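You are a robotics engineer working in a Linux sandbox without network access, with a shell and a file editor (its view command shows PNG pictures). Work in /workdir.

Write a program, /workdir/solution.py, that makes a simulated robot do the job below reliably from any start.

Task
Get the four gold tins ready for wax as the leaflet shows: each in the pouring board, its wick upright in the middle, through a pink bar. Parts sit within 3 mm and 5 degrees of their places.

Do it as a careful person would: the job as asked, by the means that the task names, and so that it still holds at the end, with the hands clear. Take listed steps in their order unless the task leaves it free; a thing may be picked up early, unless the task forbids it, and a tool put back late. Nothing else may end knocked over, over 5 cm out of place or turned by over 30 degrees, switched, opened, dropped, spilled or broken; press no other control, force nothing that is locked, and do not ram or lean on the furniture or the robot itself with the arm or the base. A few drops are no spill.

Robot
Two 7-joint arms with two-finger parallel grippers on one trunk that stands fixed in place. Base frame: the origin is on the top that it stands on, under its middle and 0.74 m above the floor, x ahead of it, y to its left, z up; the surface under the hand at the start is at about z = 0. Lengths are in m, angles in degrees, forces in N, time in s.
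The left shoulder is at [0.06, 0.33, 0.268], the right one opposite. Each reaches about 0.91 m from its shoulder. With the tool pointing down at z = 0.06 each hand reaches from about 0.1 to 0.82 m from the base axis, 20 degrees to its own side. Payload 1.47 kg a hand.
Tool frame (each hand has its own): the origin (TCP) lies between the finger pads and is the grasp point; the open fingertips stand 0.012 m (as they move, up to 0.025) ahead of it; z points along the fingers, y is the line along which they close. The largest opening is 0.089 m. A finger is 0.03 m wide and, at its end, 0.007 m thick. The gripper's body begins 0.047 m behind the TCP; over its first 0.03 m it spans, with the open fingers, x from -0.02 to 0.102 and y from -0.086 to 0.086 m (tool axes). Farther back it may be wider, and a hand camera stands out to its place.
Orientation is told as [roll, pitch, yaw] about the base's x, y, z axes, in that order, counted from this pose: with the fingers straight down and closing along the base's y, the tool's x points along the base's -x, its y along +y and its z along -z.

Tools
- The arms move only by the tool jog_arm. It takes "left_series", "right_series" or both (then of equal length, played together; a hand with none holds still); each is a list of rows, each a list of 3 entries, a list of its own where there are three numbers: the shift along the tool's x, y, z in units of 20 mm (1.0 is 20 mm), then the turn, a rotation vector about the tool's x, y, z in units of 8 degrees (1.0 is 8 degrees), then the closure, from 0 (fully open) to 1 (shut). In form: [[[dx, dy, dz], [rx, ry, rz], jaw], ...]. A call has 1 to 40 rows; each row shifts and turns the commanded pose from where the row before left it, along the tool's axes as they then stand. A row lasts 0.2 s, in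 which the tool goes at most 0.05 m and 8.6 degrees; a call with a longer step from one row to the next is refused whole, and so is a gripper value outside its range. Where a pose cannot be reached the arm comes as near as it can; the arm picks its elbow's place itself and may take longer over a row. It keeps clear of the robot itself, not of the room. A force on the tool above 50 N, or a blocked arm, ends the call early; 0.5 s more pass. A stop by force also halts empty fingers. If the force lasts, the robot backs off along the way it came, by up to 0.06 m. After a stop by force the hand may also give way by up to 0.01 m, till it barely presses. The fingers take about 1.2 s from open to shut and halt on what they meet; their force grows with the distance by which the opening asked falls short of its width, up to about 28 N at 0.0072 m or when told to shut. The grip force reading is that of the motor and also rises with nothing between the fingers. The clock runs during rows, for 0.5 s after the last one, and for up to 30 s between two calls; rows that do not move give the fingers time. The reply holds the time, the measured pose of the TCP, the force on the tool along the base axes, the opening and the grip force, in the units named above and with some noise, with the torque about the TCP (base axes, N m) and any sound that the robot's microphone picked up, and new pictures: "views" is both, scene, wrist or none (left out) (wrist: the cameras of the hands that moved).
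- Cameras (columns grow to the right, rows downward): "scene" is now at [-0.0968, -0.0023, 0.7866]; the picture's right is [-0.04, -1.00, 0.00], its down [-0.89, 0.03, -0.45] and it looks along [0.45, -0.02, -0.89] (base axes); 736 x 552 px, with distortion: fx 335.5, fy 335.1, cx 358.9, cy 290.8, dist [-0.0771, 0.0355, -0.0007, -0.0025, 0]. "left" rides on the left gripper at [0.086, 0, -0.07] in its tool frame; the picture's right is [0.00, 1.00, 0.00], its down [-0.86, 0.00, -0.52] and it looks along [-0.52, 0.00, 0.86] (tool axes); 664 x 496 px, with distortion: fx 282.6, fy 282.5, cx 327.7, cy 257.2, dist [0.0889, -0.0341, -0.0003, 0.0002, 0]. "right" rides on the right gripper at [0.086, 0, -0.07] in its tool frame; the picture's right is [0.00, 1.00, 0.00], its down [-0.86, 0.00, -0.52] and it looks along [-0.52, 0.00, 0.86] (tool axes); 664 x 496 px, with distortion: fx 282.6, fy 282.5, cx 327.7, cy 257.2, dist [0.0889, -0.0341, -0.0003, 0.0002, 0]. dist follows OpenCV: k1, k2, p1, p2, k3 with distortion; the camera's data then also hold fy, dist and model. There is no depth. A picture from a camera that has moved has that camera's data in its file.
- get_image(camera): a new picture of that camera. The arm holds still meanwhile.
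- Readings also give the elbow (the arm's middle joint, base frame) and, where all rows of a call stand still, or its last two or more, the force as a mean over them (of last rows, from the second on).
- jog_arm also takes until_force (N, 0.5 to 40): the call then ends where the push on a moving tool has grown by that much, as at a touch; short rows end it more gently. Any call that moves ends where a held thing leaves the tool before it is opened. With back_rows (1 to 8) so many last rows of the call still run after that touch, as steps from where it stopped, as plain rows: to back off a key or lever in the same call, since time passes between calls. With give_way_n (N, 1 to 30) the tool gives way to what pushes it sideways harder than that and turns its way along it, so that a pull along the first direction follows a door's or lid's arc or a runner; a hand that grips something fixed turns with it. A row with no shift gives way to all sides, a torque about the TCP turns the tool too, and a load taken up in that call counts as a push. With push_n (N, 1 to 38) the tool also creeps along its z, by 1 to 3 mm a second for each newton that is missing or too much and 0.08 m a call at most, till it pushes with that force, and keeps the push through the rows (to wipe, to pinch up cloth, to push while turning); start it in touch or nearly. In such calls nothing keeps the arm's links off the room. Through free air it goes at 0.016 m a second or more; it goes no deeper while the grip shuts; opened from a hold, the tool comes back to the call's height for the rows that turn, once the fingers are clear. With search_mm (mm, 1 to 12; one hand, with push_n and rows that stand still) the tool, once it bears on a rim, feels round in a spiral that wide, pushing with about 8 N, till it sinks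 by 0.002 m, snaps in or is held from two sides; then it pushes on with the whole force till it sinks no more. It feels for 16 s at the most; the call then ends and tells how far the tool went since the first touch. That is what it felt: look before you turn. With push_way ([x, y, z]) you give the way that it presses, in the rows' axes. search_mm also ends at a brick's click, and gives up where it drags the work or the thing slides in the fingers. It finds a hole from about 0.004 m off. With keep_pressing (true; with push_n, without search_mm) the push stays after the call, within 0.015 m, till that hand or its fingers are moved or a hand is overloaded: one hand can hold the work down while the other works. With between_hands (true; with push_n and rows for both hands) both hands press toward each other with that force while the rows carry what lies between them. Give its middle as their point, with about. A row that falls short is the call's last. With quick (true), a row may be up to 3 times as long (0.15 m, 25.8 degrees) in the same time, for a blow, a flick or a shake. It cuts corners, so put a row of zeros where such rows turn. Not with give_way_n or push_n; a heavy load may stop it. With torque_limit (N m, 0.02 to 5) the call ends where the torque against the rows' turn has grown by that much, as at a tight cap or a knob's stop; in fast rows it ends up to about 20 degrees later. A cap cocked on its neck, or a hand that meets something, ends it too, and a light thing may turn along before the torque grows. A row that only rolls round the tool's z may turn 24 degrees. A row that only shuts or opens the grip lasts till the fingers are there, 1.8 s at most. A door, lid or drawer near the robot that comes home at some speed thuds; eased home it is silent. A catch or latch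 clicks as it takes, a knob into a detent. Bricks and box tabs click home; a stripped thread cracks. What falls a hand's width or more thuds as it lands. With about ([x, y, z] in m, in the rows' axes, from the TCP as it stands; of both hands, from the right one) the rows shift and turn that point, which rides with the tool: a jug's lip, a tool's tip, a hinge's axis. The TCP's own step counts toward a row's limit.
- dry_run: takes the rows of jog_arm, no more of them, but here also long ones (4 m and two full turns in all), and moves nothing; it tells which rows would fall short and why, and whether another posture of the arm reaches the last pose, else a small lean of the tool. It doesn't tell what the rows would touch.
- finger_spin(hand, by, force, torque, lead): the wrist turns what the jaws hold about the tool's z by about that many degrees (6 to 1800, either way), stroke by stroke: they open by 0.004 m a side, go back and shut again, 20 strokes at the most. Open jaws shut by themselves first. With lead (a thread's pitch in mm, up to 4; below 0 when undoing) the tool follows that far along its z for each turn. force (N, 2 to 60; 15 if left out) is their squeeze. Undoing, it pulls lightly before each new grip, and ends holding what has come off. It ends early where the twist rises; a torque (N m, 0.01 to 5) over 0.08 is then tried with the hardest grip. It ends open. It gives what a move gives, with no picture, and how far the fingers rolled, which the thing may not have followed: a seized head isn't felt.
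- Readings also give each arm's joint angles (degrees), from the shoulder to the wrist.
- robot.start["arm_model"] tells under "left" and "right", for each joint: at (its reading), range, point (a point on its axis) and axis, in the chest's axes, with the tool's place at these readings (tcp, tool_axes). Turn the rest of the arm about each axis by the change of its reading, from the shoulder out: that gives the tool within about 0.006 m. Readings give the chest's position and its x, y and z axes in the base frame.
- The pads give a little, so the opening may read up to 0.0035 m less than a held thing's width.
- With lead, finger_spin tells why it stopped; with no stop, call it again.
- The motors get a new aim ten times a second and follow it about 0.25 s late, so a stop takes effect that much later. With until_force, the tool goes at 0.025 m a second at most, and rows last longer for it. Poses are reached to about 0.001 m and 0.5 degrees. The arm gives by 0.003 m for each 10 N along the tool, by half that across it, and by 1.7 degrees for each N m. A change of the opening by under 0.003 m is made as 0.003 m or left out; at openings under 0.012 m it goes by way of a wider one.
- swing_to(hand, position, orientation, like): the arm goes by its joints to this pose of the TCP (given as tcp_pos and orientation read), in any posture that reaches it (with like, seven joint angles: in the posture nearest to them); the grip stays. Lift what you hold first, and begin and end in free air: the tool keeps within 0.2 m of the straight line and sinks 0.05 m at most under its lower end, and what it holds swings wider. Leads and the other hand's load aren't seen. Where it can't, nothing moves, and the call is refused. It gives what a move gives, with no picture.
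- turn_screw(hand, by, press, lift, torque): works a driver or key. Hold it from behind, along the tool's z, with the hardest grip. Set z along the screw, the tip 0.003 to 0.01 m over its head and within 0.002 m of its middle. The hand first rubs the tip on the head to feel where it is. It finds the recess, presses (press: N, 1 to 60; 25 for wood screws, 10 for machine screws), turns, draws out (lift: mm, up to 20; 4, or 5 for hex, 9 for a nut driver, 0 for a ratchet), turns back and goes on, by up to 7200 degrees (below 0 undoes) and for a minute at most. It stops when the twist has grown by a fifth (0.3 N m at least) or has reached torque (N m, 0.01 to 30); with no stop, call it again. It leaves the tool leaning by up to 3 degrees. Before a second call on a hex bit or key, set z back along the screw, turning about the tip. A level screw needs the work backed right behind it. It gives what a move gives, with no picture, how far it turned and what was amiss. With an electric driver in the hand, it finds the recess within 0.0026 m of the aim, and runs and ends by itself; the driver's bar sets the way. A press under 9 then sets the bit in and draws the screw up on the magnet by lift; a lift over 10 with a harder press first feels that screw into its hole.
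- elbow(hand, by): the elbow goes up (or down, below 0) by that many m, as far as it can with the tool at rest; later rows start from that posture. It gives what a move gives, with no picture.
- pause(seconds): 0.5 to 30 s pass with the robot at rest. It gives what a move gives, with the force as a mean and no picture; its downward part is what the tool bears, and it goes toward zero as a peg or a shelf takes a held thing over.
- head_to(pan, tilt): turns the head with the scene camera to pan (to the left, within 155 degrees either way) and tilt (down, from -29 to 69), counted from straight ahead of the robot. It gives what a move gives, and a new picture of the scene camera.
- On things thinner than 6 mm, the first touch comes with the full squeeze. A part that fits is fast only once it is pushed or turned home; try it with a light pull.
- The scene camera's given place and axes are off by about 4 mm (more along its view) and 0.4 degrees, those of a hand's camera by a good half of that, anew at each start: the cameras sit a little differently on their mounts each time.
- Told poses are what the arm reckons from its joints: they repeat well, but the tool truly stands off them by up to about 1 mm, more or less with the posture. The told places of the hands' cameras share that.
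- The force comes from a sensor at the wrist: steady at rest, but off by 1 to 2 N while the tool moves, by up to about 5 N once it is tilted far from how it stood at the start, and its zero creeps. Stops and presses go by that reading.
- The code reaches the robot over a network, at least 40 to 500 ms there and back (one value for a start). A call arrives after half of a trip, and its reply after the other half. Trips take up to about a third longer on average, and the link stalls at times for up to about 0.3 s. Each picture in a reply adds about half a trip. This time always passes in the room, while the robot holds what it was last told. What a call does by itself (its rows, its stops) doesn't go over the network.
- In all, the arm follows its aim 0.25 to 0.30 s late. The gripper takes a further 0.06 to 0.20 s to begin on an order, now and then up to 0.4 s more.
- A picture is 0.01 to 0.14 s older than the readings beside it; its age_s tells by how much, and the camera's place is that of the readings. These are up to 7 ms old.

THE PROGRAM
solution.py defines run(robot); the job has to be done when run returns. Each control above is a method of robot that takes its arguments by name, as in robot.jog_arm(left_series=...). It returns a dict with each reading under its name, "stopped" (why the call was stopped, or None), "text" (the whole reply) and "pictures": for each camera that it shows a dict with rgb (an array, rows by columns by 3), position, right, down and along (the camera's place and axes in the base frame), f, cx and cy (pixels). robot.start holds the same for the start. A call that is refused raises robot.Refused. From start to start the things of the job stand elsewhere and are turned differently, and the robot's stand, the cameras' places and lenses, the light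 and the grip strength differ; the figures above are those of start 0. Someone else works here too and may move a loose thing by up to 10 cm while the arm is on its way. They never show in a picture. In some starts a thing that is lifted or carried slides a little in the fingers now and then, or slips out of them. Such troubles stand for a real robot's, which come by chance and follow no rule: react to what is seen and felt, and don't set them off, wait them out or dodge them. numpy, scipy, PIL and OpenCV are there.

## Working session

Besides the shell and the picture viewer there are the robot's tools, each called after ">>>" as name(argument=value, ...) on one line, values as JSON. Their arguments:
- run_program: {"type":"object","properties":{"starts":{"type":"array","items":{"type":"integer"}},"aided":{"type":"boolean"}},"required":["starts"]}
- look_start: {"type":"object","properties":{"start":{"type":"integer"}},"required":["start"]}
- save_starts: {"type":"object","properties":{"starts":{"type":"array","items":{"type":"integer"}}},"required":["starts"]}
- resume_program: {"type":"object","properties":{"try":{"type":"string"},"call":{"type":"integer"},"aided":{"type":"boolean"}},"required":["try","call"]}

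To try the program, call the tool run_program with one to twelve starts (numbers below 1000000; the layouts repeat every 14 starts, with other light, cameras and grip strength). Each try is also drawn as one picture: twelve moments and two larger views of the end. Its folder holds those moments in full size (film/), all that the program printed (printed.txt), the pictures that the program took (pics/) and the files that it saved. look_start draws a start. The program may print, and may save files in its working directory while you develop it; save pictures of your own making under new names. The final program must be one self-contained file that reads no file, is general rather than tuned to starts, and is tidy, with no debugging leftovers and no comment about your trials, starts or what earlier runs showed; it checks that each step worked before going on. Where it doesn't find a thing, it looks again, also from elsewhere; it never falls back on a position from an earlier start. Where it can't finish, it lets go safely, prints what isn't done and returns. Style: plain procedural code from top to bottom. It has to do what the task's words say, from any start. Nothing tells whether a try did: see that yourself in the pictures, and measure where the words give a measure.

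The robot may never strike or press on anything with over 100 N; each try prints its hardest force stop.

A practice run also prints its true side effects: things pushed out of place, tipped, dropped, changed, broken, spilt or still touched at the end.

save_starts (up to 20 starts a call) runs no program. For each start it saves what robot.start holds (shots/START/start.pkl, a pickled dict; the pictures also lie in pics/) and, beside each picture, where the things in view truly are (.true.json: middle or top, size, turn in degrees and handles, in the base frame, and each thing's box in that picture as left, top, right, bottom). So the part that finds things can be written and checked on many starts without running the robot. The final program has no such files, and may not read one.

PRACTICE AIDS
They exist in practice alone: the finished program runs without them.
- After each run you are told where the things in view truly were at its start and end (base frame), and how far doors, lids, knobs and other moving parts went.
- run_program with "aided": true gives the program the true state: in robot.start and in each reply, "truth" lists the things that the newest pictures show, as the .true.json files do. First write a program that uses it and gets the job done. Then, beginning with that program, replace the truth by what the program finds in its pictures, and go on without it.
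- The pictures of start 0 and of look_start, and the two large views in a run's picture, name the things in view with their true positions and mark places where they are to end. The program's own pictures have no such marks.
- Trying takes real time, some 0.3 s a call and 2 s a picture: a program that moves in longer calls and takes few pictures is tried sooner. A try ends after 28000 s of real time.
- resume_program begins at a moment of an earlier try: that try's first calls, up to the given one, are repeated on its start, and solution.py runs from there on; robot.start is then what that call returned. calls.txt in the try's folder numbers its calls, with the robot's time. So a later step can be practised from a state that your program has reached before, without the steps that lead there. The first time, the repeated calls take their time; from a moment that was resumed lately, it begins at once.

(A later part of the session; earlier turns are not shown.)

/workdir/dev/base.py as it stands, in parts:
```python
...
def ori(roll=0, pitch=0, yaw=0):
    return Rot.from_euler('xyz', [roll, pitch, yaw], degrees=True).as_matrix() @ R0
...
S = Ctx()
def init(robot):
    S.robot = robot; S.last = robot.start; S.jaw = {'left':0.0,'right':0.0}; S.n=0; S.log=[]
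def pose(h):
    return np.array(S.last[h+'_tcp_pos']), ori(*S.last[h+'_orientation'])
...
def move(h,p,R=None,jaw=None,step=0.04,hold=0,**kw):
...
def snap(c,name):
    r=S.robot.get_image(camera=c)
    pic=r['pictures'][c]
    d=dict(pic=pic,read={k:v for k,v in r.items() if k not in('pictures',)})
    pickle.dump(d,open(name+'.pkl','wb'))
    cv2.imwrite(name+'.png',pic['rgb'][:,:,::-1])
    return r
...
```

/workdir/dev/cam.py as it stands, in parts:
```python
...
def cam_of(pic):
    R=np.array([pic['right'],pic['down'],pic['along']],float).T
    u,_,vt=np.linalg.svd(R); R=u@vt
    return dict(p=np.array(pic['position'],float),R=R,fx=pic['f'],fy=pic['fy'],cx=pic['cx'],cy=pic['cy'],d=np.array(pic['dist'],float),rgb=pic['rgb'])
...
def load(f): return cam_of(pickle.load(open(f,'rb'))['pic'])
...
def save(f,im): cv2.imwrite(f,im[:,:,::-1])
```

View /tmp/a.png

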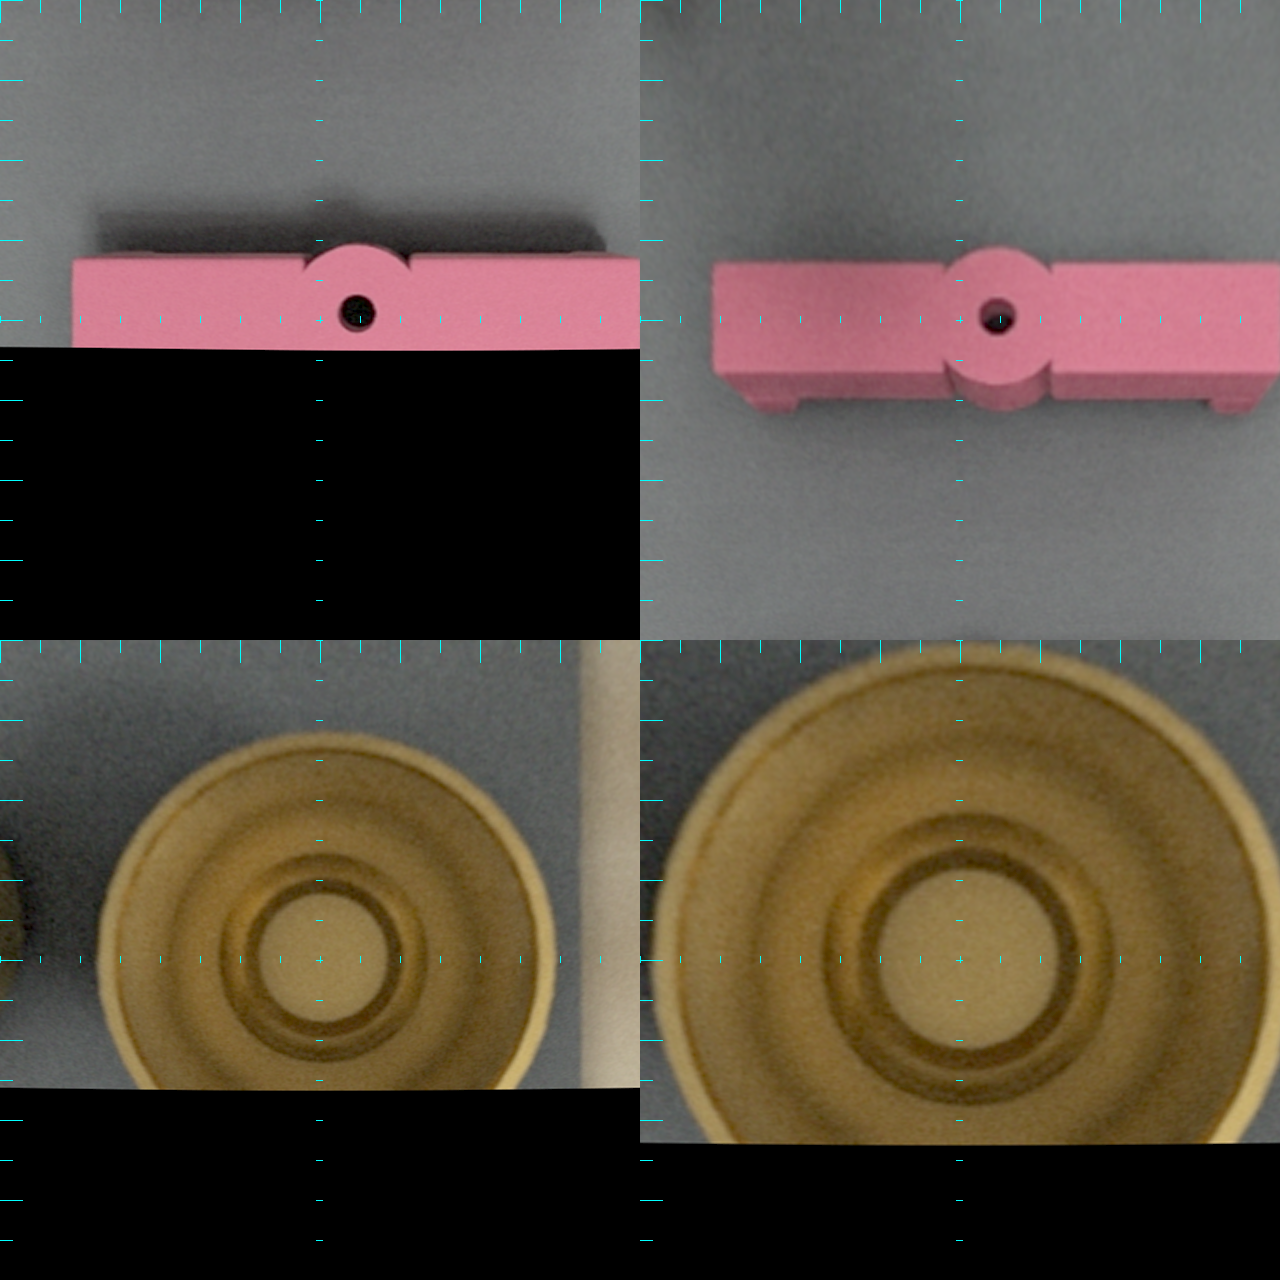

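View /tmp/b.png

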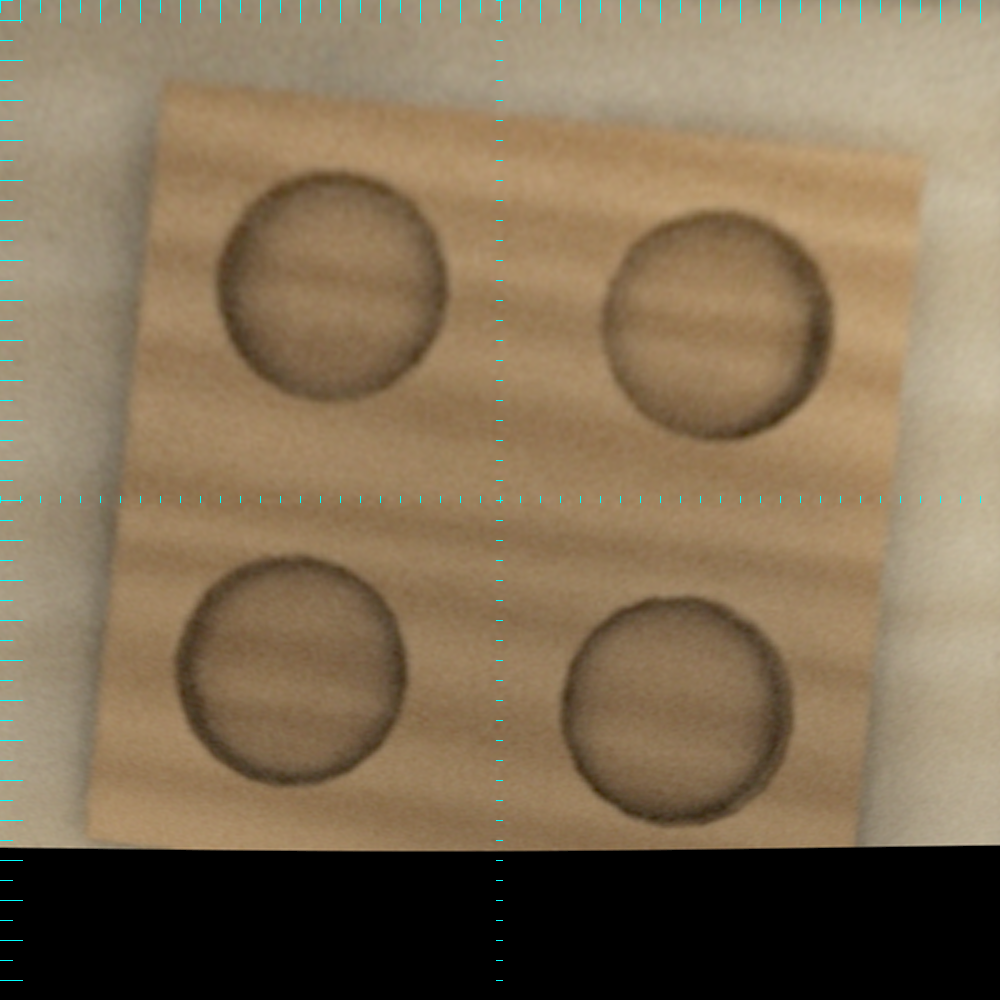

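```bash
cd /workdir; cat > dev/e2.py <<'EOF'
def still(h,n=1,jaw=None):
    if jaw is not None: S.jaw[h]=jaw
    S.last=S.robot.jog_arm(**{h+'_series':[[[0,0,0],[0,0,0],S.jaw[h]]]*n})
    print('still',h,S.last[h+'_tcp_pos'],S.last[h+'_orientation'],S.last[h+'_gripper_width'],S.last[h+'_grip_force'],S.last[h+'_wrist_force'],S.last['clock'],S.last['stopped'])
def dry(h,p,R):
    p0,R0_=pose(h)
    rv=Rot.from_matrix(R0_.T@R).as_rotvec()
    r=S.robot.dry_run(**{h+'_series':[[list(R0_.T@(np.array(p)-p0)/0.02),list(np.degrees(rv)/8),S.jaw[h]]]})
    print('dry',h,p,{k:v for k,v in r.items() if k not in('truth','pictures')})
def run(robot):
    init(robot)
    move('left',[0.35,0.25,0.25],ori(0,0,0))
    move('right',[0.308,-0.40,0.12],ori(0,0,0))
    for i in range(4): still('right')
    for i in range(4): move('right',[0.308,-0.40,0.12],ori(0,0,0))
    for i in range(3): move('right',[0.309,-0.40,0.12],ori(0,0,0),hold=2)
    for i in range(3): move('right',[0.3095,-0.40,0.12],ori(0,0,0))
    for yaw in (0,90,-90,180):
        dry('right',[0.166,-0.307,0.02],ori(0,0,yaw))
        dry('right',[0.2,-0.307,0.02],ori(0,0,yaw))
    dry('right',[0.166,-0.307,0.02],ori(0,30,0))
    dry('right',[0.166,-0.307,0.02],ori(0,30,90))
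    dry('left',[0.166,-0.307,0.02],ori(0,0,0))
    move('right',[0.308,-0.40,0.05],ori(0,0,0))
    move('right',[0.308,-0.40,0.028],ori(0,0,0),step=0.01)
    move('right',[0.308,-0.40,0.028],ori(0,0,0))
    snap('right','pre')
    still('right',1,0.3)
    print(S.last['text'])
    snap('right','g')
    move('right',[0.308,-0.40,0.15],ori(0,0,0))
    snap('right','held')
    move('right',[0.33,-0.10,0.20],ori(0,0,0))
    move('right',[0.33,-0.06,0.20],ori(90,0,0))
    snap('right','held2')
    move('left',[0.33,0.12,0.22],ori(-90,0,0))
    snap('left','u1')
    move('left',[0.345,0.0,0.20],ori(-90,0,0))
    snap('left','u2')
    move('left',[0.40,0.0,0.20],ori(-90,0,0))
    snap('left','u3')
    move('left',[0.42,-0.03,0.20],ori(-90,0,0))
    snap('left','u4')
    snap('scene','sc')
    move('left',[0.40,0.12,0.22],ori(-90,0,0))
    move('left',[0.35,0.25,0.25],ori(0,0,0))
    move('right',[0.308,-0.40,0.15],ori(0,0,0))
    move('right',[0.308,-0.40,0.029],ori(0,0,0))
    still('right',1,0.0)
    move('right',[0.308,-0.40,0.15],ori(0,0,0))
    # wick
    move('right',[0.308,-0.303,0.15],ori(0,0,0),jaw=0.7)
    move('right',[0.308,-0.303,0.08],ori(0,0,0))
    move('right',[0.308,-0.303,0.08],ori(0,0,0))
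    snap('right','wpre')
    still('right',1,1.0)
    snap('right','wg')
    move('right',[0.308,-0.303,0.15],ori(0,0,0))
    snap('right','wheld')
    move('right',[0.308,-0.303,0.0805],ori(0,0,0))
    still('right',1,0.7)
    move('right',[0.308,-0.303,0.2],ori(0,0,0))
    # tin
    move('left',[0.353,0.343,0.15],ori(0,0,0))
    move('left',[0.353,0.343,0.045],ori(0,0,0))
    snap('left','tpre')
    still('left',1,0.42)
    snap('left','tg')
    move('left',[0.353,0.343,0.15],ori(0,0,0))
    snap('left','theld')
    move('left',[0.353,0.343,0.046],ori(0,0,0))
    still('left',1,0.0)
    move('left',[0.353,0.343,0.2],ori(0,0,0))
EOF
cat dev/base.py dev/e2.py > solution.py
```

```text
(no output)
```

>>> run_program(starts=[0], aided=true)

```text
start 0: the program ran to its end; ended at 81 s after 74 calls; force stops 0; side effects: none; picture: runs/004_start0/film.png
truly, at the start (base frame, m): pouring board middle [0.284, -0.129, 0.011], turned -96.0 degrees; gold tin middle [0.239, 0.311, 0.027], turned 89.0 degrees; waxed wick middle [0.196, -0.303, 0.043], turned -90.0 degrees; gold tin middle [0.353, 0.343, 0.027], turned -50.0 degrees; waxed wick middle [0.252, -0.303, 0.043], turned -90.0 degrees; wick bar middle [0.252, -0.4, 0.014], turned -90.0 degrees; gold tin middle [0.234, 0.231, 0.027], turned -90.0 degrees; waxed wick middle [0.308, -0.303, 0.043], turned -90.0 degrees; wick bar middle [0.308, -0.4, 0.014], turned -90.0 degrees; gold tin middle [0.381, 0.221, 0.026], turned -100.0 degrees; waxed wick middle [0.364, -0.303, 0.043], turned -90.0 degrees; wick bar middle [0.405, -0.368, 0.011], turned -154.0 degrees; wick leaflet middle [0.526, -0.082, 0.133], turned -93.0 degrees; wick board middle [0.28, -0.365, 0.003], turned -90.0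 degrees; kraft card bundle middle [0.6, -0.46, 0.017], turned -88.0 degrees
truly, at the end (base frame, m): pouring board middle [0.284, -0.129, 0.011], turned -96.0 degrees; gold tin middle [0.239, 0.311, 0.027], turned 89.0 degrees; waxed wick middle [0.196, -0.303, 0.043], turned -90.0 degrees; wick bar middle [0.171, -0.434, 0.011], turned 4.0 degrees; gold tin middle [0.354, 0.343, 0.027], turned -51.0 degrees; waxed wick middle [0.252, -0.303, 0.043], turned -90.0 degrees; wick bar middle [0.252, -0.4, 0.014], turned -90.0 degrees; gold tin middle [0.234, 0.231, 0.027], turned -90.0 degrees; waxed wick middle [0.309, -0.303, 0.043], turned -90.0 degrees; wick bar middle [0.308, -0.4, 0.014], turned -90.0 degrees; gold tin middle [0.381, 0.221, 0.026], turned -100.0 degrees; waxed wick middle [0.364, -0.303, 0.043], turned -90.0 degrees; wick bar middle [0.405, -0.368, 0.011], turned -154.0 degrees; wick board middle [0.28, -0.365, 0.003], turned -90.0 degrees; tin board middle [0.28, 0.275, 0.003], turned -90.0 degrees; beeswax ingot middle [0.585, 0.377, 0.015], turned -95.0 degrees
2] None t 55.2 F [0.0, -0.2, 0.1] w 0.072 25.5 [-61.8, -20.2, 57.1, 169.7, 40.1, 27.1, 136.7]
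still right [0.308, -0.4, 0.0287] [0.2, -0.2, 0.2] 0.0888 0.1 [0.0, -0.1, 0.2] 56.5 None
move right [ 0.308 -0.4    0.15 ] err [ 0.2  0.2 -0.3] [-0.2 -0.1 -0.1] None t 58.0 F [-0.1, 0.0, -0.2] w 0.0888 0.1 [-54.8, -48.7, 39.3, 162.2, 32.1, 63.0, 137.9]
move right [ 0.308 -0.303  0.15 ] err [ 0.4  0.4 -0.1] [0. 0. 0.] None t 59.4 F [0.4, -0.2, 0.0] w 0.0271 0.0 [-41.4, -57.3, 46.4, 162.3, 40.3, 70.2, 152.2]
move right [ 0.308 -0.303  0.08 ] err [-0.1 -0.5  0.2] [ 0.2  0.2 -0. ] None t 60.5 F [-0.1, -0.2, 0.1] w 0.0271 0.0 [-42.7, -46.5, 58.2, 167.8, 50.0, 53.9, 150.3]
move right [ 0.308 -0.303  0.08 ] err [-0.6 -0.4  0.4] [0.1 0.  0. ] None t 61.4 F [0.0, -0.2, 0.0] w 0.0271 0.1 [-42.3, -46.8, 58.1, 168.0, 50.1, 53.9, 150.3]
still right [0.3075, -0.3021, 0.0803] [-0.4, 0.0, 0.0] 0.0029 24.6 [-0.1, -0.2, -0.1] 63.1 None
move right [ 0.308 -0.303  0.15 ] err [ 0.  -0.6 -0.3] [ 0.2 -0.  -0.1] None t 64.6 F [-0.1, -0.2, -0.2] w 0.0029 24.8 [-41.5, -57.2, 46.1, 162.4, 40.2, 70.2, 152.0]
move right [ 0.308  -0.303   0.0805] err [ 0.5 -0.2 -0.2] [0.1 0.  0. ] None t 65.9 F [0.0, -0.2, -0.1] w 0.0029 24.6 [-42.6, -46.4, 58.2, 167.8, 50.0, 53.7, 150.3]
still right [0.3084, -0.3032, 0.0804] [0.1, 0.0, 0.0] 0.0269 0.1 [-0.1, -0.2, 0.1] 67.3 None
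move right [ 0.308 -0.303  0.2  ] err [-0.5  0.1  0. ] [ 0.1 -0.2 -0.1] None t 68.6 F [-0.1, -0.5, -0.3] w 0.0269 0.0 [-42.2, -60.1, 39.5, 156.5, 34.4, 78.9, 152.8]
move left [0.353 0.343 0.15 ] err [0.7 0.3 0.1] [ 0.   0.  -0.2] None t 70.2 F [-0.1, 0.1, 0.1] w 0.0888 0.1 [64.8, -62.2, -60.9, 153.3, -52.5, 77.0, -139.1]
move left [0.353 0.343 0.045] err [-0.8  0.1  0.1] [ 0.1 -0.  -0.2] None t 71.7 F [0.0, 0.1, 0.1] w 0.0888 0.0 [71.4, -56.6, -83.9, 158.4, -71.1, 61.4, -133.4]
still left [0.3523, 0.3429, 0.0453] [0.0, -0.1, 0.1] 0.0557 18.4 [-0.1, -0.1, 0.3] 73.8 None
move left [0.353 0.343 0.15 ] err [ 0.   0.  -0.6] [ 0.  -0.1  0.1] None t 75.4 F [0.1, 0.2, -0.4] w 0.0557 18.5 [64.7, -62.3, -60.8, 153.5, -52.6, 77.0, -138.7]
move left [0.353 0.343 0.046] err [1.  0.6 0.7] [ 0.  -0.1  0.1] None t 77.8 F [-0.1, -0.1, -0.3] w 0.0557 18.4 [71.3, -56.0, -83.6, 158.2, -70.4, 60.9, -133.6]
still left [0.3539, 0.3436, 0.0467] [0.0, -0.1, 0.1] 0.0888 0.0 [0.1, -0.1, -0.1] 79.3 None
move left [0.353 0.343 0.2  ] err [ 0.2 -0.7  0.5] [ 0.1 -0.2 -0.3] None t 80.8 F [0.0, 0.0, -0.2] w 0.0888 0.1 [64.9, -62.8, -52.9, 148.3, -45.7, 83.8, -140.3]
```

```bash
cd /workdir/runs/004_start0; head -60 printed.txt | cut -c1-700; cat > /workdir/dev/sheet.py <<'EOF'
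import sys,numpy as np
from PIL import Image
out=sys.argv[1]; names=sys.argv[2:]
cols=2 if len(names)<=4 else 3
W=Image.new('RGB',(664*cols,496*((len(names)+cols-1)//cols)))
for j,n in enumerate(names):
    im=Image.open(n if n.endswith('.png') else n+'.png').convert('RGB')
    if im.size==(664,496): im=im.rotate(180)
    im=Image.fromarray((255*(np.array(im)/255.)**0.7).astype(np.uint8))
    W.paste(im.resize((664,496)),((j%cols)*664,(j//cols)*496))
W.save(out)
EOF
python3 /workdir/dev/sheet.py /tmp/a.png u1 u2 u3 u4; python3 /workdir/dev/sheet.py /tmp/b.png pre held wpre wheld tpre theld
```

```text
move left [0.35 0.25 0.25] err [-0.3  0.6  0.1] [-0.1 -0.2  0.1] None t 2.4 F [0.1, 0.0, 0.0] w 0.0888 0.0 [12.3, -35.0, 2.5, 144.5, 1.6, 70.3, -166.1]
move right [ 0.308 -0.4    0.12 ] err [-0.9  0.2 -0.7] [-0.1  0.1 -0.1] None t 4.5 F [-0.3, -0.2, 0.0] w 0.0888 0.1 [-46.0, -40.3, 33.6, 165.9, 26.7, 52.5, 144.0]
still right [0.3074, -0.4, 0.1199] [0.0, 0.0, -0.1] 0.0888 0.0 [0.0, -0.2, 0.0] 5.4 None
still right [0.3074, -0.4, 0.1199] [0.0, 0.0, -0.1] 0.0888 0.1 [-0.1, -0.1, 0.2] 6.3 None
still right [0.3074, -0.4, 0.1199] [0.0, 0.0, -0.1] 0.0888 0.1 [0.0, -0.2, 0.0] 7.2 None
still right [0.3074, -0.4, 0.1199] [0.0, 0.0, -0.1] 0.0888 0.0 [-0.1, -0.4, 0.0] 8.1 None
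move right [ 0.308 -0.4    0.12 ] err [ 0.5  0.  -0.3] [ 0.   0.  -0.1] None t 9.0 F [0.0, -0.3, 0.1] w 0.0888 0.1 [-46.1, -40.0, 33.6, 165.7, 26.7, 52.5, 143.9]
move right [ 0.308 -0.4    0.12 ] err [ 0.5  0.  -0.3] [ 0.   0.  -0.1] None t 9.9 F [0.0, -0.3, 0.1] w 0.0888 0.0 [-46.1, -40.1, 33.6, 165.7, 26.7, 52.5, 143.9]
move right [ 0.308 -0.4    0.12 ] err [-0.5  0.   1. ] [ 0.   0.  -0.1] None t 10.8 F [0.0, -0.1, 0.1] w 0.0888 0.0 [-46.0, -40.5, 33.4, 165.8, 26.6, 52.9, 143.8]
move right [ 0.308 -0.4    0.12 ] err [ 0.6  0.1 -0.5] [0.  0.  0.5] None t 11.7 F [-0.1, 0.0, 0.1] w 0.0888 0.0 [-46.0, -40.0, 33.5, 165.7, 26.6, 52.4, 143.5]
move right [ 0.309 -0.4    0.12 ] err [-0.4  0.  -0.4] [ 0.   0.  -0.1] None t 13.0 F [-0.3, -0.1, 0.2] w 0.0888 0.1 [-46.1, -40.1, 33.6, 165.7, 26.7, 52.4, 143.9]
move right [ 0.309 -0.4    0.12 ] err [-0.6  0.   0.6] [ 0.   0.  -0.1] None t 14.3 F [-0.1, -0.1, 0.1] w 0.0888 0.1 [-46.1, -40.2, 33.5, 165.6, 26.6, 52.7, 143.9]
move right [ 0.309 -0.4    0.12 ] err [ 0.9  0.  -0.6] [ 0.   0.  -0.1] None t 15.7 F [-0.1, -0.1, 0.1] w 0.0888 0.1 [-46.2, -39.7, 33.8, 165.5, 26.6, 52.2, 144.0]
move right [ 0.3095 -0.4     0.12  ] err [ 0.3 -0.1  0.6] [ 0.   0.  -0.1] None t 16.6 F [0.0, -0.1, 0.1] w 0.0888 0.1 [-46.2, -39.9, 33.7, 165.4, 26.6, 52.5, 144.0]
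move right [ 0.3095 -0.4     0.12  ] err [-0.7  0.1 -0.5] [0. 0. 0.] None t 17.5 F [0.1, -0.2, 0.0] w 0.0888 0.0 [-46.1, -39.9, 33.6, 165.7, 26.7, 52.4, 144.0]
move right [ 0.3095 -0.4     0.12  ] err [ 0.3 -0.1  0.5] [ 0.   0.  -0.1] None t 18.4 F [0.1, -0.2, 0.3] w 0.0888 0.1 [-46.2, -39.8, 33.7, 165.4, 26.6, 52.5, 144.0]
dry right [0.166, -0.307, 0.02] {'stopped': None, 'text': "right hand would fall short: row 1 (row 1: the arm would meet the robot's body; short by 0.135 m and 0.0 degrees; no clear posture reaches the last pose from here)", 'right hand would fall short': "row 1 (row 1: the arm would meet the robot's body; short by 0.135 m and 0.0 degrees; no clear posture reaches the last pose from here)"}
dry right [0.2, -0.307, 0.02] {'stopped': None, 'text': 'right hand would fall short: row 1 (row 1: joint 4, 7 at its end (1 is at the shoulder); short by 0.09 m and 0.0 degrees; no clear posture reaches the last pose from here; it does with the tool turned by [-21.0, 21.0, 0.0] degrees about the base axes)', 'right hand would fall short': 'row 1 (row 1: joint 4, 7 at its end (1 is at the shoulder); short by 0.09 m and 0.0 degrees; no clear posture reaches the last pose from here; it does with the tool turned by [-21.0, 21.0, 0.0] degrees about the base axes)'}
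dry right [0.166, -0.307, 0.02] {'stopped': None, 'text': 'right hand would fall short: row 1 (row 1: joint 2, 4 at its end (1 is at the shoulder); short by 0.08 m and 36.0 degrees; no clear posture reaches the last pose from here)', 'right hand would fall short': 'row 1 (row 1: joint 2, 4 at its end (1 is at the shoulder); short by 0.08 m and 36.0 degrees; no clear posture reaches the last pose from here)'}
dry right [0.2, -0.307, 0.02] {'stopped': None, 'text': 'right hand would fall short: row 1 (row 1: joint 2, 4 at its end (1 is at the shoulder); short by 0.049 m and 24.0 degrees; no clear posture reaches the last pose from here; it does with the tool turned by [-21.0, 21.0, 0.0] degrees about the base axes)', 'right hand would fall short': 'row 1 (row 1: joint 2, 4 at its end (1 is at the shoulder); short by 0.049 m and 24.0 degrees; no clear posture reaches the last pose from here; it does with the tool turned by [-21.0, 21.0, 0.0] degrees about the base axes)'}
dry right [0.166, -0.307, 0.02] {'stopped': None, 'text': "right hand would fall short: row 1 (row 1: the arm would meet the robot's body; short by 0.143 m and 64.0 degrees; no clear posture reaches the last pose from here)", 'right hand would fall short': "row 1 (row 1: the arm would meet the robot's body; short by 0.143 m and 64.0 degrees; no clear posture reaches the last pose from here)"}
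dry right [0.2, -0.307, 0.02] {'stopped': None, 'text': "right hand would fall short: row 1 (row 1: the arm would meet the robot's body; short by 0.121 m and 62.0 degrees; no clear posture reaches the last pose from here; it does with the tool turned by [0.0, 30.0, 0.0] degrees about the base axes)", 'right hand would fall short': "row 1 (row 1: the arm would meet the robot's body; short by 0.121 m and 62.0 degrees; no clear posture reaches the last pose from here; it does with the tool turned by [0.0, 30.0, 0.0] degrees about the base axes)"}
dry right [0.166, -0.307, 0.02] {'stopped': None, 'text': "right hand would fall short: row 1 (row 1: the arm would meet the robot's body; short by 0.155 m and 140.0 degrees; no clear posture reaches the last pose from here; it does with the tool turned by [0.0, 15.0, 0.0] degrees about the base axes)", 'right hand would fall short': "row 1 (row 1: the arm would meet the robot's body; short by 0.155 m and 140.0 degrees; no clear posture reaches the last pose from here; it does with the tool turned by [0.0, 15.0, 0.0] degrees about the base axes)"}
dry right [0.2, -0.307, 0.02] {'stopped': None, 'text': "right hand would fall short: row 1 (row 1: the arm would meet the robot's body; short by 0.134 m and 137.0 degrees; another posture of the arm reaches the last pose)", 'right hand would fall short': "row 1 (row 1: the arm would meet the robot's body; short by 0.134 m and 137.0 degrees; another posture of the arm reaches the last pose)"}
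dry right [0.166, -0.307, 0.02] {'stopped': None, 'text': "right hand would fall short: row 1 (row 1: the arm would meet the robot's body; short by 0.059 m and 9.0 degrees; no clear posture reaches the last pose from here; it does with the tool turned by [-9.0, 11.0, 5.0] degrees about the base axes)", 'right hand would fall short': "row 1 (row 1: the arm would meet the robot's body; short by 0.059 m and 9.0 degrees; no clear posture reaches the last pose from here; it does with the tool turned by [-9.0, 11.0, 5.0] degrees about the base axes)"}
dry right [0.166, -0.307, 0.02] {'stopped': None, 'text': "right hand would fall short: row 1 (row 1: the arm would meet the robot's body; short by 0.05 m and 24.0 degrees; no clear posture reaches the last pose from here)", 'right hand would fall short': "row 1 (row 1: the arm would meet the robot's body; short by 0.05 m and 24.0 degrees; no clear posture reaches the last pose from here)"}
dry left [0.166, -0.307, 0.02] {'stopped': None, 'text': 'left hand would fall short: row 1 (row 1: the arm would meet the other arm; short by 0.102 m and 0.0 degrees; no clear posture reaches the last pose from here)', 'left hand would fall short': 'row 1 (row 1: the arm would meet the other arm; short by 0.102 m and 0.0 degrees; no clear posture reaches the last pose from here)'}
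move right [ 0.308 -0.4    0.05 ] err [ 0.1 -0.7  0.1] [0.1 0.1 0.4] None t 21.6 F [0.1, 0.0, 0.3] w 0.0888 0.2 [-48.3, -23.3, 40.3, 169.9, 29.1, 31.8, 143.8]
move right [ 0.308 -0.4    0.028] err [0.  1.2 0.2] [ 0.1  0.1 -0. ] None t 22.9 F [-0.1, 0.0, 0.1] w 0.0888 0.0 [-50.3, -16.4, 43.1, 170.6, 28.1, 24.2, 145.6]
move right [ 0.308 -0.4    0.028] err [-0.3 -0.9 -0.4] [0.  0.1 0. ] None t 23.8 F [-0.5, -0.3, 0.3] w 0.0888 0.1 [-50.7, -16.0, 43.0, 170.6, 27.8, 23.9, 145.4]
still right [0.3079, -0.4013, 0.0281] [-0.1, -0.4, 0.0] 0.072 25.8 [0.3, -0.2, 0.8] 25.6 None
clock: 25.6
left_tcp_pos: [0.35, 0.2501, 0.2502]
left_orientation: [0.0, -0.1, 0.0]
left_wrist_force: [-0.1, 0.1, 0.1]
left_mean force: [0.01, 0.07, -0.05]
left_moment: [-0.01, -0.01, 0.01]
left_gripper_width: 0.0888
left_grip_force: 0.0
left_joint angles: [12.3, -34.8, 2.5, 144.3, 1.5, 70.4, -166.0]
left_elbow: [-0.0622, 0.3539, 0.5379]
right_tcp_pos: [0.3079, -0.4013, 0.0281]
right_orientation: [-0.1, -0.4, 0.0]
right_wrist_force: [0.3, -0.2, 0.8]
right_mean force: [0.04, -0.12, 0.34]
right_moment: [0.03, 0.0, -0.01]
right_gripper_width: 0.072
right_grip_force: 25.8
right_joint angles: [-50.1, -16.3, 42.5, 170.9, 28.6, 23.4, 144.7]
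right_elbow: [0.058, -0.2729, 0.5598]
right joints allow a turn about the tool's z of: [30.0, -360.0]
chest position: [-0.0001, -0.0001, 0.268]
chest axes: [[1.0, 0.0, 0.0], [0.0, 1.0, 0.0], [0.0, 0.0, 1.0]]
head pan, tilt: [-2.1, 63.3]
move right [ 0.308 -0.4    0.15 ] err [-0.1  1.2 -0.3] [0.  0.1 0. ] None t 27.4 F [0.0, 0.2, -0.2] w 0.072 26.2 [-47.1, -45.0, 32.1, 162.8, 25.6, 60.2, 143.4]
move right [ 0.33 -0.1   0.2 ] err [ 0.9 -1.8 -0.7] [0.  0.1 0. ] None t 30.8 F [-0.1, -0.1, -0.1] w 0.072 25.9 [-42.1, -62.6, 63.5, 137.5, 52.7, 86.0, 175.3]
move right [ 0.33 -0.06  0.2 ] err [-0.1  0.1  0.2] [-0.3 -0.1 -0.1] None t 34.0 F [0.4, -0.2, -0.1] w 0.072 25.8 [-45.9, -2.4, 51.5, 160.0, 95.9, 89.4, 111.4]
move left [0.33 0.12 0.22] err [-0.1  0.4 -0.2] [-0.4  0.  -0.4] None t 37.4 F [0.5, -1.9, 1.8] w 0.0888 0.0 [70.6, -96.4, -106.5, 166.9, -20.8, 32.4, -175.8]
move left [0.345 0.    0.2  ] err [ 0.4  1.  -0.7] [ 0.5 -0.1  0.3] None t 40.0 F [0.2, -2.1, 2.1] w 0.0888 0.0 [107.8, -98.5, -112.7, 159.0, -45.9, 1.3, -158.4]
move left [0.4 0.  0.2] err [ 0.1 -0.6 -0.1] [-0.1 -0.   0.1] None t 41.4 F [0.3, -1.9, 2.1] w 0.0888 0.0 [110.5, -104.4, -107.6, 149.1, -43.5, 9.4, -158.6]
```

View /tmp/a.png

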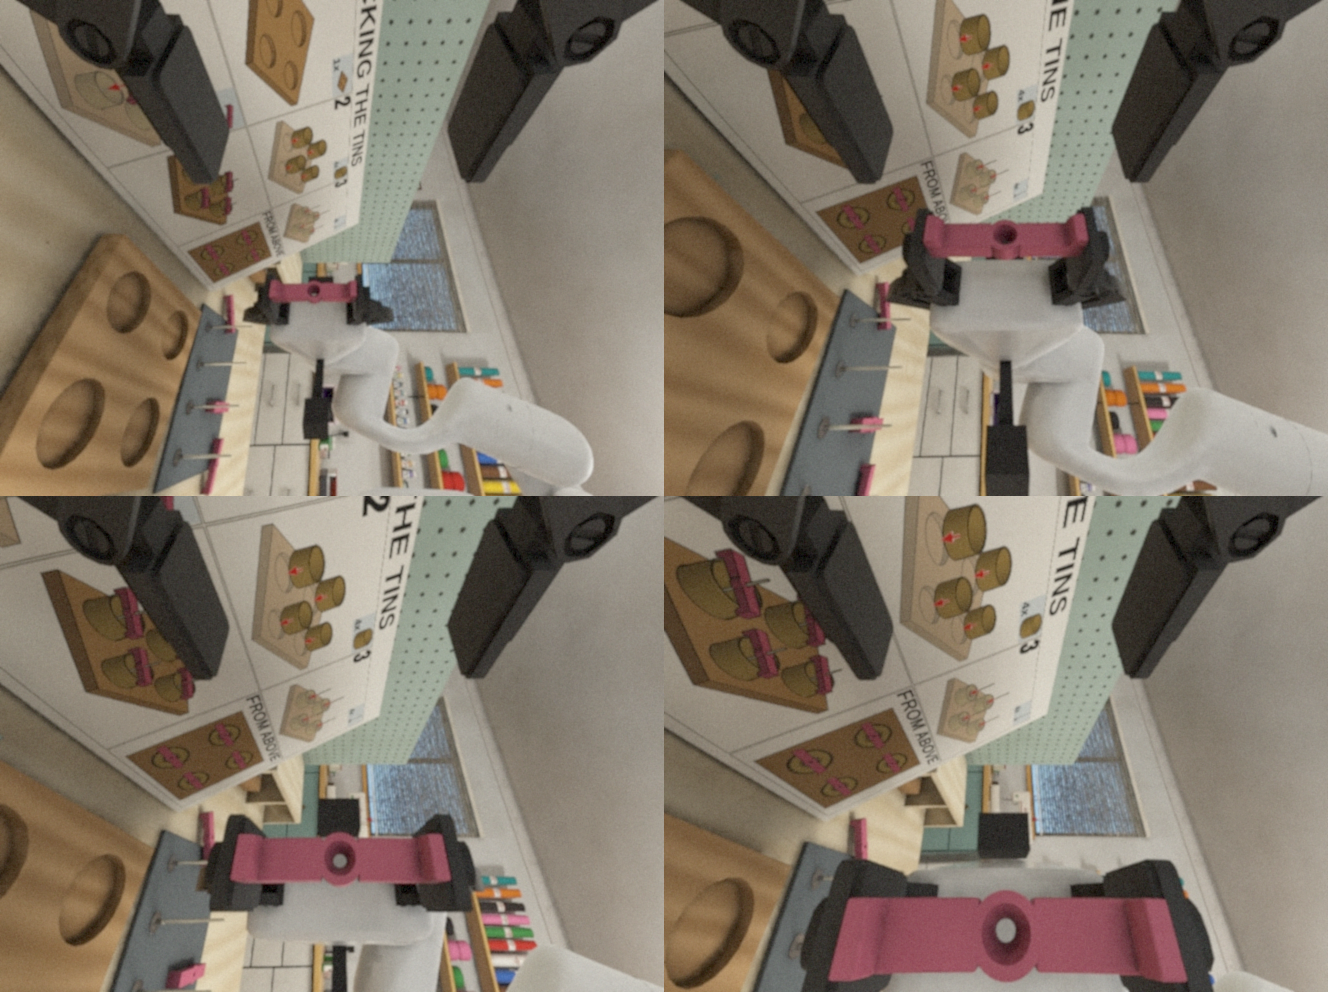

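View /tmp/b.png

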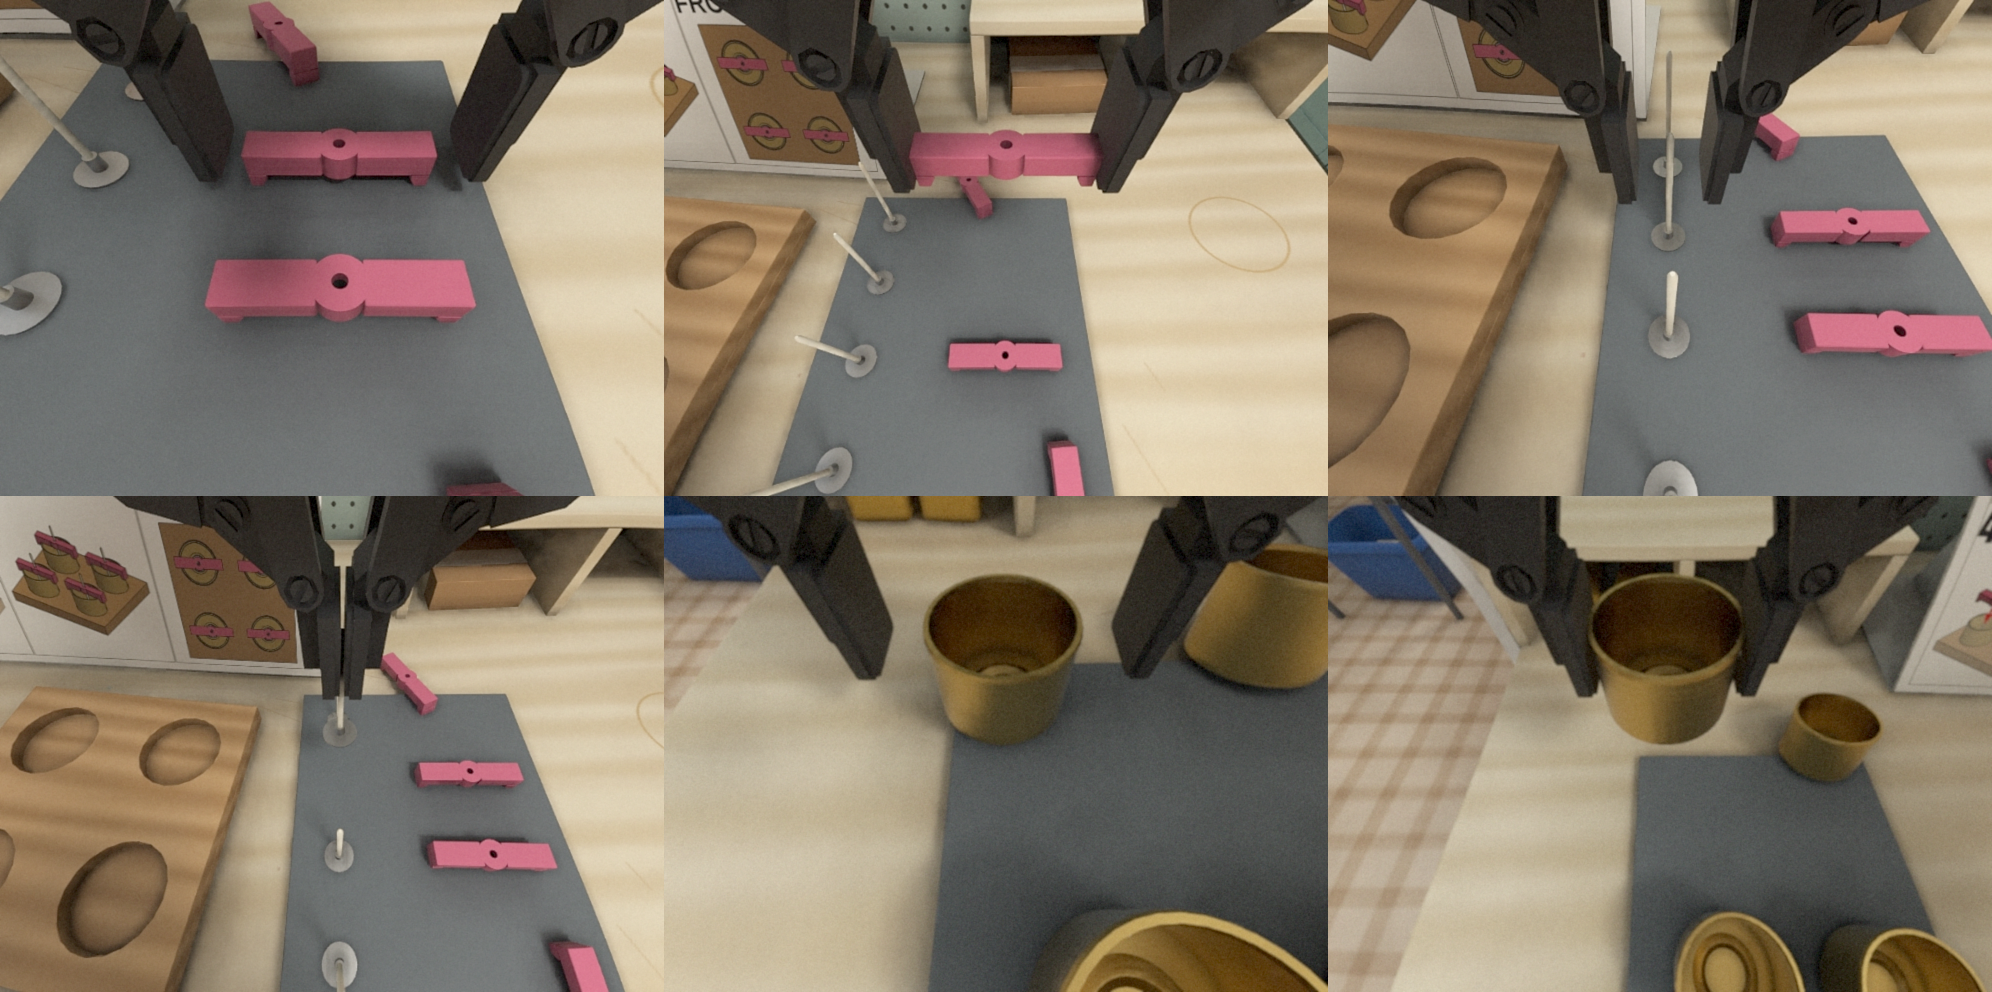

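```bash
cd /workdir; python3 -c "
import sys; sys.path.insert(0,'dev')
from cam import *
from base import *
np.set_printoptions(precision=4,suppress=True,linewidth=200)
for i in range(14):
    s=pickle.load(open(f'shots/{i}/start.pkl','rb'))
    for h in ('left','right'):
        c=cam_of(s['pictures'][h]); R=ori(*s[h+'_orientation']); p=np.array(s[h+'_tcp_pos'])
        print(i,h,R.T@(c['p']-p),(R.T@c['R'])[:,2],(R.T@c['R'])[:,0],c['fx'],c['fy'],c['cx'],c['cy'],c['d'],c['rgb'].shape)
    c=cam_of(s['pictures']['scene']); print('      scene',c['fx'],c['cx'],c['cy'],c['d'],c['rgb'].shape)
s=pickle.load(open('shots/6/start.pkl','rb'))
im=s['pictures']['right']['rgb'][290:,:]
im=(255*(im/255.)**0.55).astype(np.uint8)
save('/tmp/a.png',cv2.resize(im,None,fx=3,fy=3,interpolation=cv2.INTER_CUBIC))
"
```

```text
0 left [ 0.0853  0.0008 -0.0705] [-0.5165 -0.0001  0.8563] [-0.0003  1.     -0.0001] 282.6 282.5 327.7 257.2 [ 0.0889 -0.0341 -0.0003  0.0002  0.    ] (496, 664, 3)
0 right [ 0.0857 -0.0019 -0.0682] [-0.5163  0.0001  0.8564] [-0.0005  1.     -0.0004] 282.6 282.5 327.7 257.2 [ 0.0889 -0.0341 -0.0003  0.0002  0.    ] (496, 664, 3)
      scene 335.5 358.9 290.8 [-0.0771  0.0355 -0.0007 -0.0025  0.    ] (552, 736, 3)
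1 left [ 0.0859 -0.0004 -0.0705] [-0.5174  0.0008  0.8557] [-0.0002  1.     -0.001 ] 282.6 282.5 327.7 257.2 [ 0.0889 -0.0341 -0.0003  0.0002  0.    ] (496, 664, 3)
1 right [ 0.0849  0.0018 -0.0682] [-0.5178  0.0009  0.8555] [ 0.0005  1.     -0.0008] 282.6 282.5 327.7 257.2 [ 0.0889 -0.0341 -0.0003  0.0002  0.    ] (496, 664, 3)
      scene 408.1 358.9 290.8 [-0.0771  0.0355 -0.0007 -0.0025  0.    ] (552, 736, 3)
2 left [ 0.0863 -0.0007 -0.0705] [-0.5175 -0.0012  0.8557] [0.0002 1.     0.0016] 282.6 282.5 327.7 257.2 [ 0.0889 -0.0341 -0.0003  0.0002  0.    ] (496, 664, 3)
2 right [ 0.0841  0.0017 -0.0679] [-0.5171 -0.0014  0.8559] [0.0003 1.     0.0018] 282.6 282.5 327.7 257.2 [ 0.0889 -0.0341 -0.0003  0.0002  0.    ] (496, 664, 3)
      scene 305.3 358.9 290.8 [-0.0771  0.0355 -0.0007 -0.0025  0.    ] (552, 736, 3)
3 left [ 0.0858 -0.0008 -0.0706] [-0.5161  0.0003  0.8565] [0.0009 1.     0.0002] 282.6 282.5 327.7 257.2 [ 0.0889 -0.0341 -0.0003  0.0002  0.    ] (496, 664, 3)
3 right [ 0.0849  0.002  -0.0686] [-0.5167  0.0002  0.8562] [ 0.0004  1.     -0.    ] 282.6 282.5 327.7 257.2 [ 0.0889 -0.0341 -0.0003  0.0002  0.    ] (496, 664, 3)
      scene 330.1 358.9 290.8 [-0.0771  0.0355 -0.0007 -0.0025  0.    ] (552, 736, 3)
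4 left [ 0.0852 -0.0001 -0.0703] [-0.5174 -0.0025  0.8557] [-0.0006  1.      0.0026] 282.6 282.5 327.7 257.2 [ 0.0889 -0.0341 -0.0003  0.0002  0.    ] (496, 664, 3)
4 right [ 0.0874  0.0008 -0.0683] [-0.5175 -0.0016  0.8557] [0.0005 1.     0.0022] 282.6 282.5 327.7 257.2 [ 0.0889 -0.0341 -0.0003  0.0002  0.    ] (496, 664, 3)
      scene 328.9 358.9 290.8 [-0.0771  0.0355 -0.0007 -0.0025  0.    ] (552, 736, 3)
5 left [ 0.0859  0.0001 -0.0703] [-0.5163 -0.0002  0.8564] [0.0005 1.     0.0006] 282.6 282.5 327.7 257.2 [ 0.0889 -0.0341 -0.0003  0.0002  0.    ] (496, 664, 3)
5 right [ 0.0842 -0.0001 -0.0687] [-0.5168  0.0011  0.8561] [ 0.0015  1.     -0.0004] 282.6 282.5 327.7 257.2 [ 0.0889 -0.0341 -0.0003  0.0002  0.    ] (496, 664, 3)
      scene 404.3 358.9 290.8 [-0.0771  0.0355 -0.0007 -0.0025  0.    ] (552, 736, 3)
6 left [ 0.0859 -0.0006 -0.0703] [-0.5179  0.0002  0.8555] [0.0005 1.     0.0001] 282.6 282.5 327.7 257.2 [ 0.0889 -0.0341 -0.0003  0.0002  0.    ] (496, 664, 3)
6 right [ 0.0848  0.0014 -0.0685] [-0.5189 -0.0004  0.8548] [-0.0003  1.      0.0002] 282.6 282.5 327.7 257.2 [ 0.0889 -0.0341 -0.0003  0.0002  0.    ] (496, 664, 3)
      scene 396.1 358.9 290.8 [-0.0771  0.0355 -0.0007 -0.0025  0.    ] (552, 736, 3)
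7 left [ 0.0851  0.0002 -0.0702] [-0.5171  0.0002  0.8559] [0.0008 1.     0.0002] 282.6 282.5 327.7 257.2 [ 0.0889 -0.0341 -0.0003  0.0002  0.    ] (496, 664, 3)
7 right [ 0.0867 -0.0011 -0.0688] [-0.5174  0.0004  0.8558] [-0.      1.     -0.0005] 282.6 282.5 327.7 257.2 [ 0.0889 -0.0341 -0.0003  0.0002  0.    ] (496, 664, 3)
      scene 390.1 358.9 290.8 [-0.0771  0.0355 -0.0007 -0.0025  0.    ] (552, 736, 3)
8 left [ 0.086  -0.0005 -0.0704] [-0.5181 -0.0002  0.8553] [0.0011 1.     0.0009] 282.6 282.5 327.7 257.2 [ 0.0889 -0.0341 -0.0003  0.0002  0.    ] (496, 664, 3)
8 right [ 0.0849  0.0014 -0.0688] [-0.5187 -0.0012  0.8549] [-0.0002  1.      0.0013] 282.6 282.5 327.7 257.2 [ 0.0889 -0.0341 -0.0003  0.0002  0.    ] (496, 664, 3)
      scene 399.9 358.9 290.8 [-0.0771  0.0355 -0.0007 -0.0025  0.    ] (552, 736, 3)
9 left [ 0.0857  0.0004 -0.0705] [-0.5177 -0.0001  0.8555] [-0.0019  1.     -0.0011] 282.6 282.5 327.7 257.2 [ 0.0889 -0.0341 -0.0003  0.0002  0.    ] (496, 664, 3)
9 right [ 0.0856 -0.0017 -0.0684] [-0.5173 -0.0003  0.8558] [-0.0017  1.     -0.0007] 282.6 282.5 327.7 257.2 [ 0.0889 -0.0341 -0.0003  0.0002  0.    ] (496, 664, 3)
      scene 413.2 358.9 290.8 [-0.0771  0.0355 -0.0007 -0.0025  0.    ] (552, 736, 3)
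10 left [ 0.0857 -0.0009 -0.0706] [-0.5157  0.0011  0.8567] [ 0.0004  1.     -0.001 ] 282.6 282.5 327.7 257.2 [ 0.0889 -0.0341 -0.0003  0.0002  0.    ] (496, 664, 3)
10 right [ 0.0861  0.0018 -0.0688] [-0.5165  0.0003  0.8563] [-0.0004  1.     -0.0007] 282.6 282.5 327.7 257.2 [ 0.0889 -0.0341 -0.0003  0.0002  0.    ] (496, 664, 3)
      scene 382.7 358.9 290.8 [-0.0771  0.0355 -0.0007 -0.0025  0.    ] (552, 736, 3)
11 left [ 0.0863  0.0005 -0.0702] [-0.5175 -0.002   0.8557] [-0.0012  1.      0.0016] 282.6 282.5 327.7 257.2 [ 0.0889 -0.0341 -0.0003  0.0002  0.    ] (496, 664, 3)
11 right [ 0.0845 -0.0005 -0.069 ] [-0.5167 -0.0006  0.8561] [0.0004 1.     0.0009] 282.6 282.5 327.7 257.2 [ 0.0889 -0.0341 -0.0003  0.0002  0.    ] (496, 664, 3)
      scene 366.1 358.9 290.8 [-0.0771  0.0355 -0.0007 -0.0025  0.    ] (552, 736, 3)
12 left [ 0.0856  0.0003 -0.0705] [-0.5181  0.0001  0.8553] [0.001  1.     0.0004] 282.6 282.5 327.7 257.2 [ 0.0889 -0.0341 -0.0003  0.0002  0.    ] (496, 664, 3)
12 right [ 0.0861 -0.0015 -0.0688] [-0.5173  0.      0.8558] [0.001  1.     0.0006] 282.6 282.5 327.7 257.2 [ 0.0889 -0.0341 -0.0003  0.0002  0.    ] (496, 664, 3)
      scene 319.7 358.9 290.8 [-0.0771  0.0355 -0.0007 -0.0025  0.    ] (552, 736, 3)
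13 left [ 0.0853 -0.0007 -0.0703] [-0.518   0.0006  0.8554] [-0.001   1.     -0.0014] 282.6 282.5 327.7 257.2 [ 0.0889 -0.0341 -0.0003  0.0002  0.    ] (496, 664, 3)
13 right [ 0.0871  0.0011 -0.0686] [-0.5184 -0.0004  0.8552] [-0.0014  1.     -0.0004] 282.6 282.5 327.7 257.2 [ 0.0889 -0.0341 -0.0003  0.0002  0.    ] (496, 664, 3)
      scene 385.5 358.9 290.8 [-0.0771  0.0355 -0.0007 -0.0025  0.    ] (552, 736, 3)
```

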